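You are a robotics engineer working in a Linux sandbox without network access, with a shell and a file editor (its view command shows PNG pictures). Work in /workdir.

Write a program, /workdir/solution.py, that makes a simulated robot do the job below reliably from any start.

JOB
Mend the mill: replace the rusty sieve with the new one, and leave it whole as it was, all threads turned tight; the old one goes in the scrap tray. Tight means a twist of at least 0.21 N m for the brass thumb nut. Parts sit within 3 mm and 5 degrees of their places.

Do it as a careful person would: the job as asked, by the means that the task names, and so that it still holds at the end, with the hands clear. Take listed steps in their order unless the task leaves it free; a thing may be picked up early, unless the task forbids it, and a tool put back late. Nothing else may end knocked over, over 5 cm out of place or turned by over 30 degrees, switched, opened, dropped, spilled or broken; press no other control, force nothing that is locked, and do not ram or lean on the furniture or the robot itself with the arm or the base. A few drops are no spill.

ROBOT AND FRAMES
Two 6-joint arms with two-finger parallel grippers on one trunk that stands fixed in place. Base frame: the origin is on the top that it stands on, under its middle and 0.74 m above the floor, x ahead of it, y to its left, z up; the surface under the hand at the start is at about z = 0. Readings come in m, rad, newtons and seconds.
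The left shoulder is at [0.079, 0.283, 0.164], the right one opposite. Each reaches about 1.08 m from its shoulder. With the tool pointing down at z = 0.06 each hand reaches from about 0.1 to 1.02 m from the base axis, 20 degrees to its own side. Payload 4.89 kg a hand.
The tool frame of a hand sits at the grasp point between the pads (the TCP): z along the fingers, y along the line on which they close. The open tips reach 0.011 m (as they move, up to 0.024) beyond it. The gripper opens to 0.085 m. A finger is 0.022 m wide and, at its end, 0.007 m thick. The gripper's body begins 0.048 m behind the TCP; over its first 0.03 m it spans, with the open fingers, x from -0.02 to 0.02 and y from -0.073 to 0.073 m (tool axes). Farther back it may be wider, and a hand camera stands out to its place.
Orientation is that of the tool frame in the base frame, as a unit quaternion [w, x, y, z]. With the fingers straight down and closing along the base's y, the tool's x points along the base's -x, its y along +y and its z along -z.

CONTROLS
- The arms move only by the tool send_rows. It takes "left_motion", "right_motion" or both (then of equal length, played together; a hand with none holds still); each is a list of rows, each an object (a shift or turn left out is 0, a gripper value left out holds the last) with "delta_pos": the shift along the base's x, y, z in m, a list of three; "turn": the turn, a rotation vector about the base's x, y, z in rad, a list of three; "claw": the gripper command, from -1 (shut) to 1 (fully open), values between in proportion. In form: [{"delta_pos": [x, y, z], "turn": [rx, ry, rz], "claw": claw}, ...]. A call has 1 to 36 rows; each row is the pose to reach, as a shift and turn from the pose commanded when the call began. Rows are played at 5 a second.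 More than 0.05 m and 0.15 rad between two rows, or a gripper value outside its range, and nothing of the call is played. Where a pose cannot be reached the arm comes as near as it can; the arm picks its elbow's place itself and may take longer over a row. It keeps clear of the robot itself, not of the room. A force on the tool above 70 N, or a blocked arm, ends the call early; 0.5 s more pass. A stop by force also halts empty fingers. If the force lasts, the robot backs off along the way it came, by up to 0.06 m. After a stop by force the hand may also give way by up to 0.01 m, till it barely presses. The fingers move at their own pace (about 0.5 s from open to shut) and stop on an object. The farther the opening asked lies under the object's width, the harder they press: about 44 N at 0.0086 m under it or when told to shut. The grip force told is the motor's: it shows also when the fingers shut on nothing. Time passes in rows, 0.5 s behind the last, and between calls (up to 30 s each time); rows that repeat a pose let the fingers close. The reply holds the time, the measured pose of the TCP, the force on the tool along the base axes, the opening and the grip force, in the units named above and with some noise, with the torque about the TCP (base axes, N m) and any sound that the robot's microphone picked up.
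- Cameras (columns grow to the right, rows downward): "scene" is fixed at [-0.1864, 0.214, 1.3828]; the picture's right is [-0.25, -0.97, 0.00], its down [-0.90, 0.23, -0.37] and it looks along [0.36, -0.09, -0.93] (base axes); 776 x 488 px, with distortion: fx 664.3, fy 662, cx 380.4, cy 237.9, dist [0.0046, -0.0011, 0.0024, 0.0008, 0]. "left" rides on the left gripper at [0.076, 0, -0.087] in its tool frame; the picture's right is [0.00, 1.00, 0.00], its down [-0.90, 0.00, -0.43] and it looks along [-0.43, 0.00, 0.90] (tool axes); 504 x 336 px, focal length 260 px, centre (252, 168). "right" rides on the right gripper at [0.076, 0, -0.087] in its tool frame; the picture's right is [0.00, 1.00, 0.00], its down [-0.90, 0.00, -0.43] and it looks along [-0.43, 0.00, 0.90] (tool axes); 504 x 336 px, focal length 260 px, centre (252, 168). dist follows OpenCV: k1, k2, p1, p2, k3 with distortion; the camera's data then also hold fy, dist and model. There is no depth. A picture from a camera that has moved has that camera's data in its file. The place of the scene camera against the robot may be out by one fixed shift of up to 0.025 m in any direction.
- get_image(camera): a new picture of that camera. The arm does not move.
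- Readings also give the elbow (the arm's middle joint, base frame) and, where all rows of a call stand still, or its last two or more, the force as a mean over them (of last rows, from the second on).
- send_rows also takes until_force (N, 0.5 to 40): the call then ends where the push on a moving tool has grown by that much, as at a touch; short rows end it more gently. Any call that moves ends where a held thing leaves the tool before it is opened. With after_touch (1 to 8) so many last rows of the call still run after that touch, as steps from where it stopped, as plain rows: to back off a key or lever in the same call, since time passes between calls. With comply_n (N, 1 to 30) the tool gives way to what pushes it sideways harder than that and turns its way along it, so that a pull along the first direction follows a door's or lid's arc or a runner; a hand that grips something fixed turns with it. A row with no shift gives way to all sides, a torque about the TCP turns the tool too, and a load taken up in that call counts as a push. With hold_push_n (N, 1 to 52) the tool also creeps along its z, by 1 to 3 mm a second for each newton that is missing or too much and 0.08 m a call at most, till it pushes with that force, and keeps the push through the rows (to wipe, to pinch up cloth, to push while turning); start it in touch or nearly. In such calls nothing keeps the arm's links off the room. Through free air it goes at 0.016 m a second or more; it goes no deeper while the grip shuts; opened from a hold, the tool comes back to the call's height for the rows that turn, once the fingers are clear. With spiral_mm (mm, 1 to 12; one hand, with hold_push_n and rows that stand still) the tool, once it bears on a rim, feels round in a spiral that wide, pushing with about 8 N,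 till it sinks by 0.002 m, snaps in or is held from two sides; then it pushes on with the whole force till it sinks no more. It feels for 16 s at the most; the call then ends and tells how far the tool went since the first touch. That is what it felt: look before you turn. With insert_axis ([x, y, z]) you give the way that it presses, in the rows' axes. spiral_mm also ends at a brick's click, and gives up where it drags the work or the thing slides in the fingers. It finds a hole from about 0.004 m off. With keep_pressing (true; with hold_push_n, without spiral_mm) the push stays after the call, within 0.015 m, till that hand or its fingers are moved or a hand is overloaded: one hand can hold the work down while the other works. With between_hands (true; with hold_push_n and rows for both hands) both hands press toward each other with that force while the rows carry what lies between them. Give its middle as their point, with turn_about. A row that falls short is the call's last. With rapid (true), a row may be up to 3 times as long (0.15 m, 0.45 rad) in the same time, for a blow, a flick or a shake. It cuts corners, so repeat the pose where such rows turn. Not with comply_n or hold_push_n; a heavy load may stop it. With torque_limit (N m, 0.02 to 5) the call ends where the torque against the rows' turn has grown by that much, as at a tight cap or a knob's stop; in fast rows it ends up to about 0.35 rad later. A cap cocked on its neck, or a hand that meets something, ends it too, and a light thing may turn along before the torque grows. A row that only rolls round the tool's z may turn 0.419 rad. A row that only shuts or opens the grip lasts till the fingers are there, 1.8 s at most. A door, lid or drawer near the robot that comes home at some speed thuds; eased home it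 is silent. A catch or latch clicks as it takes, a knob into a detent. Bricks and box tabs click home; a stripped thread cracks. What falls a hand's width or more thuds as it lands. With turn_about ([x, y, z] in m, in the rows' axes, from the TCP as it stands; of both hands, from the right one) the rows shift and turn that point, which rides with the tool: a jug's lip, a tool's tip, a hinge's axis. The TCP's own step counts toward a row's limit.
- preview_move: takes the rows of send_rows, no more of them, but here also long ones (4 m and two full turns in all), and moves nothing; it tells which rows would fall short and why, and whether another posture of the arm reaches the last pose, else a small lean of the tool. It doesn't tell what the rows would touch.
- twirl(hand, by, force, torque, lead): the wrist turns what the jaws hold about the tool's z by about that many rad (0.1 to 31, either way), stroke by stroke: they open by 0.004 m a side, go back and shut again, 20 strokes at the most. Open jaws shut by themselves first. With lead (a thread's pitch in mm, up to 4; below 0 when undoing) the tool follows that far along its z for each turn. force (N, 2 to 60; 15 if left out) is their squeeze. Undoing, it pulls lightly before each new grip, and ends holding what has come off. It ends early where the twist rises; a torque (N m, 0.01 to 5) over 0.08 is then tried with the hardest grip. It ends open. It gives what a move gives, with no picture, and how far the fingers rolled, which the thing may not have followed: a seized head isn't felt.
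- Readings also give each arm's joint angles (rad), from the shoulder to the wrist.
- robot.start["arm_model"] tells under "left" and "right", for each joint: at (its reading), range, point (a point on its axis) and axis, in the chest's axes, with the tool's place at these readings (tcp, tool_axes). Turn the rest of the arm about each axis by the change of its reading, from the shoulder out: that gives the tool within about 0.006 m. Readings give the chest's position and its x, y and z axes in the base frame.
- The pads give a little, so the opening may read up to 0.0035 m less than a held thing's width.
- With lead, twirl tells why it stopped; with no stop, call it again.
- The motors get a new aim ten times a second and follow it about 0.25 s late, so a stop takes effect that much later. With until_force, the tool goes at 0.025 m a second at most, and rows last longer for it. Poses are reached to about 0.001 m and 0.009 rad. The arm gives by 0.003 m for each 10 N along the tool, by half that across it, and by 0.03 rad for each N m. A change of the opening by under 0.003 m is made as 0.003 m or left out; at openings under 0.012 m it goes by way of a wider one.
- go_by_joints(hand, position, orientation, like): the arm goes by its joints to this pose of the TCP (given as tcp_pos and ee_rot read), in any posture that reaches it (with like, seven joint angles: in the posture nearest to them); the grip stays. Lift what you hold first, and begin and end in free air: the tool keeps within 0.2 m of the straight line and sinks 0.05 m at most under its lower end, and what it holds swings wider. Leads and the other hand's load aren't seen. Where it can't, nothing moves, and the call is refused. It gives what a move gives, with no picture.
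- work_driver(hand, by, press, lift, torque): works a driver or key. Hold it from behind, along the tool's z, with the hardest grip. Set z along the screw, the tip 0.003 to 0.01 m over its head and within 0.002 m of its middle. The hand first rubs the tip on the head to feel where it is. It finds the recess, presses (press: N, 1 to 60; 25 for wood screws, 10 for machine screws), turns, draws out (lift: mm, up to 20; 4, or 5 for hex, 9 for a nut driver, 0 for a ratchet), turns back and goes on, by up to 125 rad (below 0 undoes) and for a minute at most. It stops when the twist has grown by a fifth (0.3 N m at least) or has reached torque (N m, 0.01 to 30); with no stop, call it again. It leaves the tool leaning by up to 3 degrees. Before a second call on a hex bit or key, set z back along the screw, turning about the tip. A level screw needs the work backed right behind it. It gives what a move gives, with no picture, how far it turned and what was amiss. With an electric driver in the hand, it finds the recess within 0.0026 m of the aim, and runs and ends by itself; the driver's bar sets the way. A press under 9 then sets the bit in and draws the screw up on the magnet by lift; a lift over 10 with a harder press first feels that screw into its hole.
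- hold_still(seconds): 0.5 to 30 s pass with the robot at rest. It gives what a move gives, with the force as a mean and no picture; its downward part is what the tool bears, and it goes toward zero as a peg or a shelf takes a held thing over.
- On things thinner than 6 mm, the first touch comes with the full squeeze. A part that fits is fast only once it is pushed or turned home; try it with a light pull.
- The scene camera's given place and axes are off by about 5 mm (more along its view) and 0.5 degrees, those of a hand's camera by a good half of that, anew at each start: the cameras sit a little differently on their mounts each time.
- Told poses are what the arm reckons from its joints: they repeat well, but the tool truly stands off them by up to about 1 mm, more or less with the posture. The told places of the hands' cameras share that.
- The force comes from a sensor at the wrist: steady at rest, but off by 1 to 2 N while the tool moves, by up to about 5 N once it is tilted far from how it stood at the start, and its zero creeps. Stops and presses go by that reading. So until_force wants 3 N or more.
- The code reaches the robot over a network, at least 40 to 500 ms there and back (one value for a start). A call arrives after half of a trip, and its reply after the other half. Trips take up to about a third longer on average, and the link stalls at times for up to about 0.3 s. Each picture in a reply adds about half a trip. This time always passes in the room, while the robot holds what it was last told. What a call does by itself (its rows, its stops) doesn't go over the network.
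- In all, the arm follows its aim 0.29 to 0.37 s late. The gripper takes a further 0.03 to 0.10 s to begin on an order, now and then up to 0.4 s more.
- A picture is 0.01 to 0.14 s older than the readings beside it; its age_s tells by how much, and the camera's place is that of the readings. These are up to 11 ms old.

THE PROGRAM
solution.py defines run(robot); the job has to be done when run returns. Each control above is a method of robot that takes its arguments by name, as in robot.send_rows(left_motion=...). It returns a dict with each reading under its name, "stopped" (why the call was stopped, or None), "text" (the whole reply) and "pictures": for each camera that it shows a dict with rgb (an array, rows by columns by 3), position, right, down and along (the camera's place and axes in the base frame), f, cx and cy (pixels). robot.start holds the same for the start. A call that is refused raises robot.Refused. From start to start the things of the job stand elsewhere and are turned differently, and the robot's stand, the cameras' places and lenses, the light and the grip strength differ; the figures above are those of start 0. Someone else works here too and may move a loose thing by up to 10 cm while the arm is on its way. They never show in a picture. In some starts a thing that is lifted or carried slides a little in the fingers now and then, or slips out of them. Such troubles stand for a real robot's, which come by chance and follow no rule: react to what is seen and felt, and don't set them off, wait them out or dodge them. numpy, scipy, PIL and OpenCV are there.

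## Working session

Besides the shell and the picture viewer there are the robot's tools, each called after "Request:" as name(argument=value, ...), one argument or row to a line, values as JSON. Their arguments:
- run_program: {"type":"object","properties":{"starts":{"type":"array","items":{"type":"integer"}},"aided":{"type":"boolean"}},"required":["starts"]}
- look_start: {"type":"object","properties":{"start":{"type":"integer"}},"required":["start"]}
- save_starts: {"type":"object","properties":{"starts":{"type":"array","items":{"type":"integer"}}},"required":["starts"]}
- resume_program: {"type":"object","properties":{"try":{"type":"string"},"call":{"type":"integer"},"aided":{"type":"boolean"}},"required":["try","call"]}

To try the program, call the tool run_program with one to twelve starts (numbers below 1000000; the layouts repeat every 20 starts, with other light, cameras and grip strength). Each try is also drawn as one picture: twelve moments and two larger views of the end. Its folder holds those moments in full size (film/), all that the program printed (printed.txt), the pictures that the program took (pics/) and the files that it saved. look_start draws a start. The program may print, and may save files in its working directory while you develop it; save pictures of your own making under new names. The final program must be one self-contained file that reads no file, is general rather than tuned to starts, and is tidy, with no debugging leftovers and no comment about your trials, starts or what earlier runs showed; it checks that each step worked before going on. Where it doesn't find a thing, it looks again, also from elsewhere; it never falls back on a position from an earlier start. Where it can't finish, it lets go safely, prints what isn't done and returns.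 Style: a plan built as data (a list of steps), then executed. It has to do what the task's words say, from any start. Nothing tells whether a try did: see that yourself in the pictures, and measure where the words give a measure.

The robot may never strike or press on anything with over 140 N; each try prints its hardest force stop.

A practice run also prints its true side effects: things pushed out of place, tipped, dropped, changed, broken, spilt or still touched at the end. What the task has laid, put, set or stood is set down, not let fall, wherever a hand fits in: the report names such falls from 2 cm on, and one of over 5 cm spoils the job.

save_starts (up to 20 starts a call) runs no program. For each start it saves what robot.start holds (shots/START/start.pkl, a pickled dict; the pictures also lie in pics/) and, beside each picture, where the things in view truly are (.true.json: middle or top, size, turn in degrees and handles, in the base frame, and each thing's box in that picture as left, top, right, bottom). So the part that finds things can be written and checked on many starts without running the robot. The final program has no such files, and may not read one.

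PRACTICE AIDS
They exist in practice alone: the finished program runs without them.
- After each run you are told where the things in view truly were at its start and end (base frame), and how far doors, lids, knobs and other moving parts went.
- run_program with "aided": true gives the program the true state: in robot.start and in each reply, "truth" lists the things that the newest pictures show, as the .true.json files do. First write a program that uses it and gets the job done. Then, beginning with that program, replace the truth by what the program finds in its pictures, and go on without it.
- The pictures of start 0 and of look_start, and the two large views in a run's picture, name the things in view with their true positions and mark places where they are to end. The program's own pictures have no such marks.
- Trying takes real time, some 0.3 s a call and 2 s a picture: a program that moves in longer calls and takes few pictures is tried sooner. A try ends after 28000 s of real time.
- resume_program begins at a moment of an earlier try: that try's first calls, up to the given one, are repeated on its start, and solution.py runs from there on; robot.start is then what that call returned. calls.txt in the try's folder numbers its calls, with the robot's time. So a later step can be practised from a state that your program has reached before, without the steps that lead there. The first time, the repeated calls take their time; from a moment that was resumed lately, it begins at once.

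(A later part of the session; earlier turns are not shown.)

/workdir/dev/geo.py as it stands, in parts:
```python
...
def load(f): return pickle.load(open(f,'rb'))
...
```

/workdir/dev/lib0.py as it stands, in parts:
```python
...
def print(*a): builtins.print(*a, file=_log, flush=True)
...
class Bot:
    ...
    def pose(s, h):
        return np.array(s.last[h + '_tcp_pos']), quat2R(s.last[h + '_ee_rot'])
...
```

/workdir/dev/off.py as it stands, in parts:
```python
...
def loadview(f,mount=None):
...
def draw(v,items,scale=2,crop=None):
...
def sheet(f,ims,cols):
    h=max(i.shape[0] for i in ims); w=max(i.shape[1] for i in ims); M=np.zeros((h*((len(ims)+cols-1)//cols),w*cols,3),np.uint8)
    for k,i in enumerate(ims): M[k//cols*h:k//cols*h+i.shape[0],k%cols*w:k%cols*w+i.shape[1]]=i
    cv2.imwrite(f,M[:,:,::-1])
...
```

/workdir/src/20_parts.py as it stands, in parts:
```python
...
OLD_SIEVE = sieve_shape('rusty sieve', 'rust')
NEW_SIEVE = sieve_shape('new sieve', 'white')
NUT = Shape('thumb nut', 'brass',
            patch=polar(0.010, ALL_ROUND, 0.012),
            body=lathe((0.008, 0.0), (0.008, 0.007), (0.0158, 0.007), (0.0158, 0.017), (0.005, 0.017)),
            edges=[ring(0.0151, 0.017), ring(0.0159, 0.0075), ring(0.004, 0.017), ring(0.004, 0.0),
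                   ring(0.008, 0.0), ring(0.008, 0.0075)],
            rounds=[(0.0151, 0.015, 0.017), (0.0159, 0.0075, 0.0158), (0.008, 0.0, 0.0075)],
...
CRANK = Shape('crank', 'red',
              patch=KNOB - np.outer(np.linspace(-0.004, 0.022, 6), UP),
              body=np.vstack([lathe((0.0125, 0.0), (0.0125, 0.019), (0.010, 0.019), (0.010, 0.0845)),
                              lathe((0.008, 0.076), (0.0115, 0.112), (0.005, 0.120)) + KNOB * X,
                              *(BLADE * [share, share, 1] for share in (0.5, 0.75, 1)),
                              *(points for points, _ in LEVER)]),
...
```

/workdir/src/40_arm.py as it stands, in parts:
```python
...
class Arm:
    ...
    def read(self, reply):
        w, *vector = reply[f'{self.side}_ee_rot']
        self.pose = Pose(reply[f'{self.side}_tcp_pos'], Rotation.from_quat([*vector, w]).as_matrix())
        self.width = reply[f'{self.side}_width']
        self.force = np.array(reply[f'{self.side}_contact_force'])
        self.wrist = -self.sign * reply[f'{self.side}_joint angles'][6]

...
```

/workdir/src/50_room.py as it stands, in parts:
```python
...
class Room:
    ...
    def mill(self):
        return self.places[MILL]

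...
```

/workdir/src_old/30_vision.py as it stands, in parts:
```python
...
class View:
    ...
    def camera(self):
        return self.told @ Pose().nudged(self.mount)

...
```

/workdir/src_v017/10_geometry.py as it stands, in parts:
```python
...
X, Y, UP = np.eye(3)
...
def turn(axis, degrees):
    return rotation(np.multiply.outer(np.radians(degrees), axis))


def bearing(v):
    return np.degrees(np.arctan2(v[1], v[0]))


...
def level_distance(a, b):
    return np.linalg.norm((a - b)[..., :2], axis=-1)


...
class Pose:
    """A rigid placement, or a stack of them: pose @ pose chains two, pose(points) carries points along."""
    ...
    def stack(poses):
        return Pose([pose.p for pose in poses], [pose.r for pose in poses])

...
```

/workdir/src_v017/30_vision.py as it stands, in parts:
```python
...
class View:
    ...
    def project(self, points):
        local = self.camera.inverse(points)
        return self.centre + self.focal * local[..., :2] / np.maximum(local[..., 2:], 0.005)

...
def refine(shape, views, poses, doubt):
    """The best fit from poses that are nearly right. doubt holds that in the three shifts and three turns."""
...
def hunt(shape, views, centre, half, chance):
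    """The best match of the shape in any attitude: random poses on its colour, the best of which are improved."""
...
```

```bash
cd /workdir && grep preview runs/018_start31/log.txt | cut -d' ' -f3- | sed 's/[0-9.]\+/N/g' | sort | uniq -c | sort -rn | head -8; grep preview runs/018_start31/log.txt | head -3; python3 - <<'E'
import pickle,numpy as np
s=pickle.load(open('/workdir/shots/1/start.pkl','rb'))
m=s['arm_model']['right']
for k,v in m.items():
    if isinstance(v,list) and isinstance(v[0],dict):
        for j in v: print(j)
    else: print(k,v)
E
awk '/DROP \(.crank/,/no room/' runs/018_start22/log.txt | grep -E '^\*' | cut -c1-170 | head; awk '/DROP \(.thumb/,/lay the crank aside/' runs/018_start25/log.txt | grep -E '^\*' | cut -c1-150 | head -22;  awk '/DROP \(.crank/,/put the thumb/' runs/018_start25/log.txt | grep -E '^\*' | cut -c1-150 | head -5
```

```text
     72 left hand would fall short: row N, N, N, N, N, N, N, N (row N: the arm can't take that pose from this posture; short by N m and N rad; anothe
     48 left hand would fall short: row N, N, N, N, N, N (row N: the arm would meet the robot's body; short by N m and N rad; another posture of the a
     36 left hand would fall short: row N, N, N, N, N, N (row N: the arm can't take that pose from this posture; short by N m and N rad; another postu
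     28 left hand would fall short: row N, N, N, N, N, N, N (row N: the arm would meet the robot's body; short by N m and N rad; another posture of th
     24 left hand would fall short: row N, N, N, N, N, N, N, N, N, N, N, N, N (row N: the arm can't take that pose from this posture; short by N m a
     24 left hand would fall short: row N, N, N, N, N, N, N, N (row N: the arm can't take that pose from this posture; short by N m and N rad; anoth
     12 left hand would fall short: row N, N, N, N, N, N, N, N, N, N, N, N, N (row N: the arm would meet the robot's body; short by N m and N rad
     12 left hand would fall short: row N, N, N, N, N, N, N, N, N, N, N, N, N (row N: the arm can't take that pose from this posture; short by N m 
#194 preview left hand would fall short: row 1, 2, 3, 4, 5, 6, 7 (row 1: the arm would meet the robot's body; short by 0.031 m and 0.279 rad; another posture of th
#195 preview left hand would fall short: row 1, 2, 3, 4, 5, 6, 7 (row 1: the arm would meet the robot's body; short by 0.031 m and 0.279 rad; another posture of th
#196 preview left hand would fall short: row 1, 2, 3, 4, 5, 6, 7 (row 1: the arm would meet the robot's body; short by 0.031 m and 0.279 rad; another posture of th
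at [0.35692, -0.03491, 0.0, 1.4748, 1.44025, 1.57045, 0.35797]
range [[-2.96706, 2.96706], [-1.65806, 1.95477], [0.0, 0.0], [0.03491, 2.86234], [-1.15192, 4.76475], [-2.96706, 2.96706], [-3.05433, 3.05433]]
point [[0.06, -0.42, 0.0], [0.0118, -0.2907, 0.0], [0.0118, -0.2907, 0.0], [0.0437, -0.4186, 0.4248], [0.4078, -0.2829, 0.4759], [0.3635, -0.1639, 0.4759], [0.4572, -0.1289, 0.376]]
axis [[0.0, 0.0, 1.0], [-0.3493, 0.937, 0.0], [0.0, 0.0, 0.0], [-0.3493, 0.937, 0.0], [0.3493, -0.937, 0.0], [-0.937, -0.3493, -0.0003], [0.0002, 0.0004, -1.0]]
slides [False, False, False, False, False, False, False]
tcp [0.4572, -0.1288, 0.2339]
tool_axes [[-1.0, 0.0012, -0.0002], [0.0012, 1.0, 0.0004], [0.0002, 0.0004, -1.0]]
* DROP ('crank', 'off') at r=0.134 cpu=18
* !!!!! lay the crank aside: the crank slipped out of the fingers cpu=18
* mill mill p=[293.7  -7.9   0. ] yaw=0.0 tilt=0.0 merit=0.94 ERR=[-0.9 -1.   0. ] trueyaw=-87.0 truetilt=0 cpu=18
* hunt far crank p=[399.5 182.4  26.5] yaw=-136.8 tilt=31.2 merit=0.58 ERR=[-91.9 324.4  42.4] trueyaw=-108.0 truetilt=116 cpu=24
* hunt near crank p=[296.4  13.3 145.5] yaw=-5.1 tilt=119.9 merit=0.49 ERR=[-170.8  241.    86.6] trueyaw=-108.0 truetilt=116 cpu=29
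* !!!!! lay the crank aside: there is no room to move the crank cpu=29
* DROP ('thumb nut', 'off') at r=0.132 cpu=6
* !!!!! unscrew the thumb nut: the thumb nut slipped out of the fingers cpu=6
* mill mill p=[245.9  56.    0. ] yaw=0.0 tilt=0.0 merit=0.87 ERR=[1.  0.3 0. ] trueyaw=-91.0 truetilt=0 cpu=6
* hunt far thumb nut p=[321.  -52.   13.8] yaw=76.3 tilt=11.4 merit=1.10 ERR=[2.5 1.2 1.1] trueyaw=42.0 truetilt=0 cpu=12
* hunt near thumb nut p=[320.1 -54.1  13.1] yaw=21.4 tilt=5.6 merit=1.07 ERR=[2.3 0.2 0.5] trueyaw=42.0 truetilt=0 cpu=17
* ===== lay the thumb nut aside cpu=17
* choose right margin 0.005 take -39/15 leave -32/15 exits 1 thumb nut p=[ 363.2 -123.6   12. ] yaw=28.4 tilt=0.0 merit=0.00 cpu=18
* confirm thumb nut p=[318.6 -53.3  12. ] yaw=21.4 tilt=0.0 merit=1.07 ERR=[ 1.6  0.7 -0.5] trueyaw=42.0 truetilt=0 cpu=19
* confirm thumb nut p=[319.  -53.9  12. ] yaw=21.4 tilt=0.0 merit=1.01 ERR=[ 2.   0.1 -0.5] trueyaw=42.0 truetilt=0 cpu=19
* confirm thumb nut p=[324.7 -54.   12. ] yaw=21.4 tilt=0.0 merit=0.33 ERR=[ 6.7 -1.  -0.5] trueyaw=41.0 truetilt=0 cpu=19
* !!!!! lay the thumb nut aside: the thumb nut is not where it was expected cpu=19
* mill mill p=[245.8  55.8   0. ] yaw=0.0 tilt=0.0 merit=0.88 ERR=[1. 0. 0.] trueyaw=-91.0 truetilt=0 cpu=19
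* hunt far thumb nut p=[320.3 -51.3  13.7] yaw=175.4 tilt=8.4 merit=1.11 ERR=[1.6 0.7 1.2] trueyaw=41.0 truetilt=0 cpu=24
* hunt near thumb nut p=[320.1 -54.1  12.8] yaw=78.2 tilt=5.1 merit=1.06 ERR=[ 1.7 -0.5  0.2] trueyaw=41.0 truetilt=0 cpu=30
* choose right margin 0.005 take -42/15 leave -32/15 exits 1 thumb nut p=[ 363.2 -123.6   12. ] yaw=88.4 tilt=0.0 merit=0.00 cpu=32
* confirm thumb nut p=[319.1 -52.5  12. ] yaw=78.2 tilt=0.0 merit=1.08 ERR=[ 1.1  0.5 -0.5] trueyaw=41.0 truetilt=0 cpu=32
* confirm thumb nut p=[319.2 -53.5  12. ] yaw=78.2 tilt=0.0 merit=0.96 ERR=[ 1.2 -0.5 -0.5] trueyaw=41.0 truetilt=0 cpu=32
* confirm thumb nut p=[323.2 -58.1  12. ] yaw=78.2 tilt=0.0 merit=0.23 ERR=[ 4.2 -6.1 -0.5] trueyaw=40.0 truetilt=1 cpu=32
* !!!!! lay the thumb nut aside: the thumb nut is not where it was expected cpu=32
* mill mill p=[245.9  56.    0. ] yaw=0.0 tilt=0.0 merit=0.88 ERR=[1.  0.3 0. ] trueyaw=-91.0 truetilt=0 cpu=32
* hunt far thumb nut p=[318.5 -51.5  13.6] yaw=102.0 tilt=8.8 merit=1.07 ERR=[0.8 0.3 1. ] trueyaw=40.0 truetilt=0 cpu=38
* hunt near thumb nut p=[321.7 -50.9  13.6] yaw=-164.4 tilt=8.6 merit=1.07 ERR=[1.8 0.3 1. ] trueyaw=40.0 truetilt=0 cpu=43
* DROP ('crank', 'on') at r=0.114 cpu=85
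* !!!!! put the crank back: the crank slipped out of the fingers cpu=85
* mill mill p=[245.9  55.8   0. ] yaw=0.0 tilt=0.0 merit=1.01 ERR=[1. 0. 0.] trueyaw=-91.0 truetilt=0 cpu=85
* hunt far crank p=[263.7 131.4 113.3] yaw=-72.6 tilt=57.1 merit=0.72 ERR=[ 0.  -0.7 -0.9] trueyaw=-73.0 truetilt=58 cpu=90
* hunt near crank p=[265.6 132.9 114.9] yaw=-72.8 tilt=57.9 merit=0.86 ERR=[ 1.9  0.5 -0.1] trueyaw=-73.0 truetilt=58 cpu=95
```

```bash
cd /workdir
cat > dev/bench.py <<'E'
exec(open('/workdir/dev/off.py').read())
import re
TN={'thumb nut':('brass thumb nut',NUT,[0,0,0.0085]),'crank':('mill crank',CRANK,[0.017,0,0.06]),'new sieve':('new sieve',NEW_SIEVE,[0,0,0.012]),'rusty sieve':('rusty sieve',OLD_SIEVE,[0,0,0.012])}
def hunts(pattern):
    for R in sorted(glob.glob('/workdir/runs/'+pattern)):
        L=open(R+'/log.txt').read().split('\n'); pics=[]
        for l in L:
            if ' picture ' in l: pics.append(l.split()[-1])
            elif l.startswith('*'):
                m=re.match(r'\* hunt (far|near) (thumb nut|crank|new sieve|rusty sieve) p=\[(.*?)\] yaw=(\S+) tilt=(\S+) merit=(\S+)',l)
                if m and pics:
                    name,shape,mid=TN[m[2]]
                    yield dict(tag=R.split('/')[-1]+' '+m[1],kind=m[1],shape=shape,name=name,mid=mid,files=[f'{R}/{p}.pkl' for p in pics],line=l)
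                pics=[]
def truth_of(h,views):
    for v in views:
        if h['name'] in v.T: return v.T[h['name']]
def aim_of(views,d):
    return np.mean([v.camera(d*UP) for v in views],0)
def meet(views):
    A=sum(np.eye(3)-np.outer(v.camera.r[:,2],v.camera.r[:,2]) for v in views); b=sum((np.eye(3)-np.outer(v.camera.r[:,2],v.camera.r[:,2]))@v.camera.p for v in views)
    return np.linalg.solve(A,b)
E
cat > /tmp/u6.py <<'E'
exec(open('/workdir/dev/bench.py').read())
ims=[]
for h in hunts('018_start2[38]'):
    if h['kind']!='near': continue
    views=[loadview(f) for f in h['files']]; t=truth_of(h,views); c=np.array(t['centre']); s=h['shape']
    out=(c-views[0].mill.p); az=bearing(out)
    c0=[]
    for d in range(-30,31,10):
        R=turn(UP,az+d)@turn(Y,t['tilt']); c0.append(Pose(c-R@h['mid'],R))
    m=refine(s,views,c0,[0.002]*3+[0.05]*3)
    print(h['line'][:150]); print(' near truth',m.merit,m.pose.tilt,(m.pose(h['mid'])-c)*1000, 'origin r,z',level_distance(m.pose.p,views[0].mill.p),m.pose.z)
    for seed in range(3):
        q=hunt(s,views,meet(views),np.full(3,0.077),np.random.default_rng(seed)); print('  hunt',round(q.merit,2),q.pose.tilt,(q.pose(h['mid'])-c)*1000)
    ims+=[draw(v,[(s,m.pose)],2,(c,110)) for v in views]
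sheet('/tmp/a.png',ims,4)
E
python3 /tmp/u6.py
```

```text
* hunt near new sieve p=[211.7 100.   77.9] yaw=-108.0 tilt=131.3 merit=0.61 ERR=[-1.   6.2 -5. ] trueyaw=176.0 truetilt=138 cpu=23
 near truth 0.7262730526028623 138.92209367362196 [ 0.13 -1.25  0.73] origin r,z 0.041343046265175404 0.08477082184917836
  hunt 0.74 138.87752735189127 [ 0.09 -1.23  0.77]
  hunt 0.7 138.88198933930101 [ 0.07 -1.25  0.78]
  hunt 0.71 138.94156276006987 [ 0.13 -1.26  0.8 ]
* hunt near new sieve p=[252.5   7.1  63.5] yaw=-89.8 tilt=123.2 merit=0.86 ERR=[-10.5   3.5  -2.1] trueyaw=-99.0 truetilt=134 cpu=23
 near truth 0.7843480126118056 133.54489895378885 [-1.96  1.9   1.52] origin r,z 0.031413675386017 0.06878320888832763
  hunt 0.85 123.83397215909686 [-9.98  3.33 -1.91]
  hunt 0.87 123.75091416282078 [-10.15   3.41  -1.83]
  hunt 0.86 123.23711114915345 [-10.61   4.04  -2.16]
```

View /tmp/a.png

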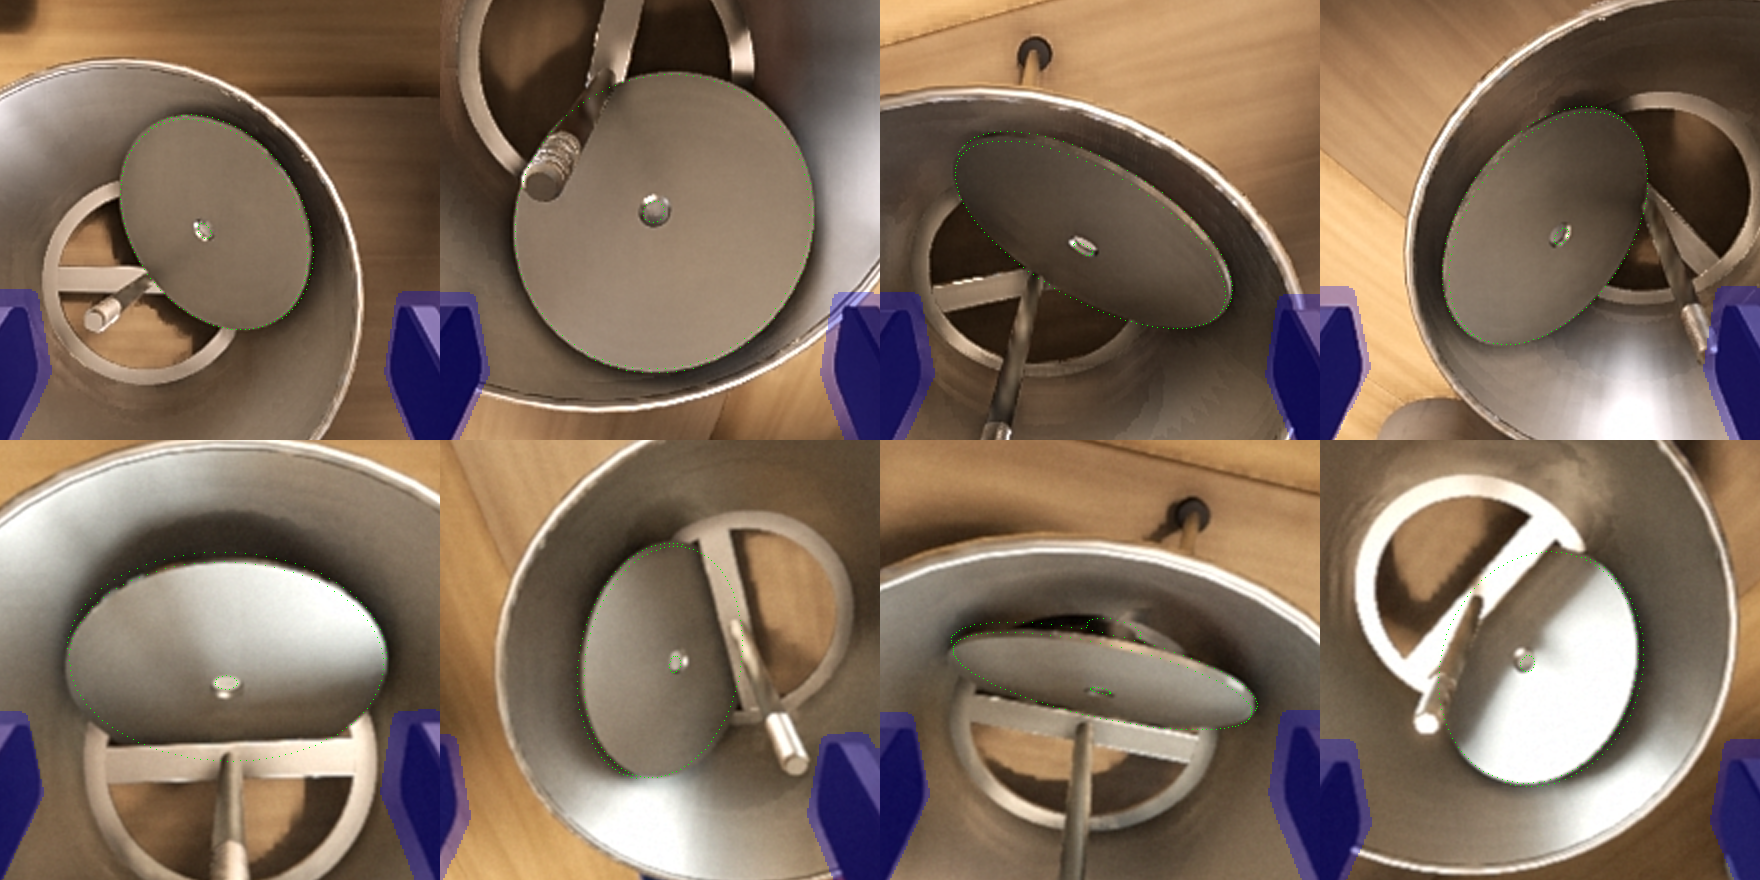

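```bash
cd /workdir && cat > /tmp/u7.py <<'E'
exec(open('/workdir/dev/bench.py').read())
fs=[]
for h in hunts('018_start2[24]'): fs+=h['files']
fs=[f for f in fs if 'start24' in f][:8]+[f for f in fs if 'start22' in f][-8:]
ims=[]
g=(np.arange(300)-149.5)*0.001
for f in fs:
    v=loadview(f); P=v.mill(np.stack(np.broadcast_arrays(g[None,:],-g[:,None],0.013),-1).reshape(-1,3))
    u=v.project(P).reshape(300,300,2).astype(np.float32)
    im=cv2.remap(v.rgb,u[...,0],u[...,1],cv2.INTER_LINEAR)
    cv2.circle(im,(150,150),100,(0,255,0),1); ims.append(im)
sheet('/tmp/a.png',ims,6)
E
python3 /tmp/u7.py
```

```text
(no output)
```

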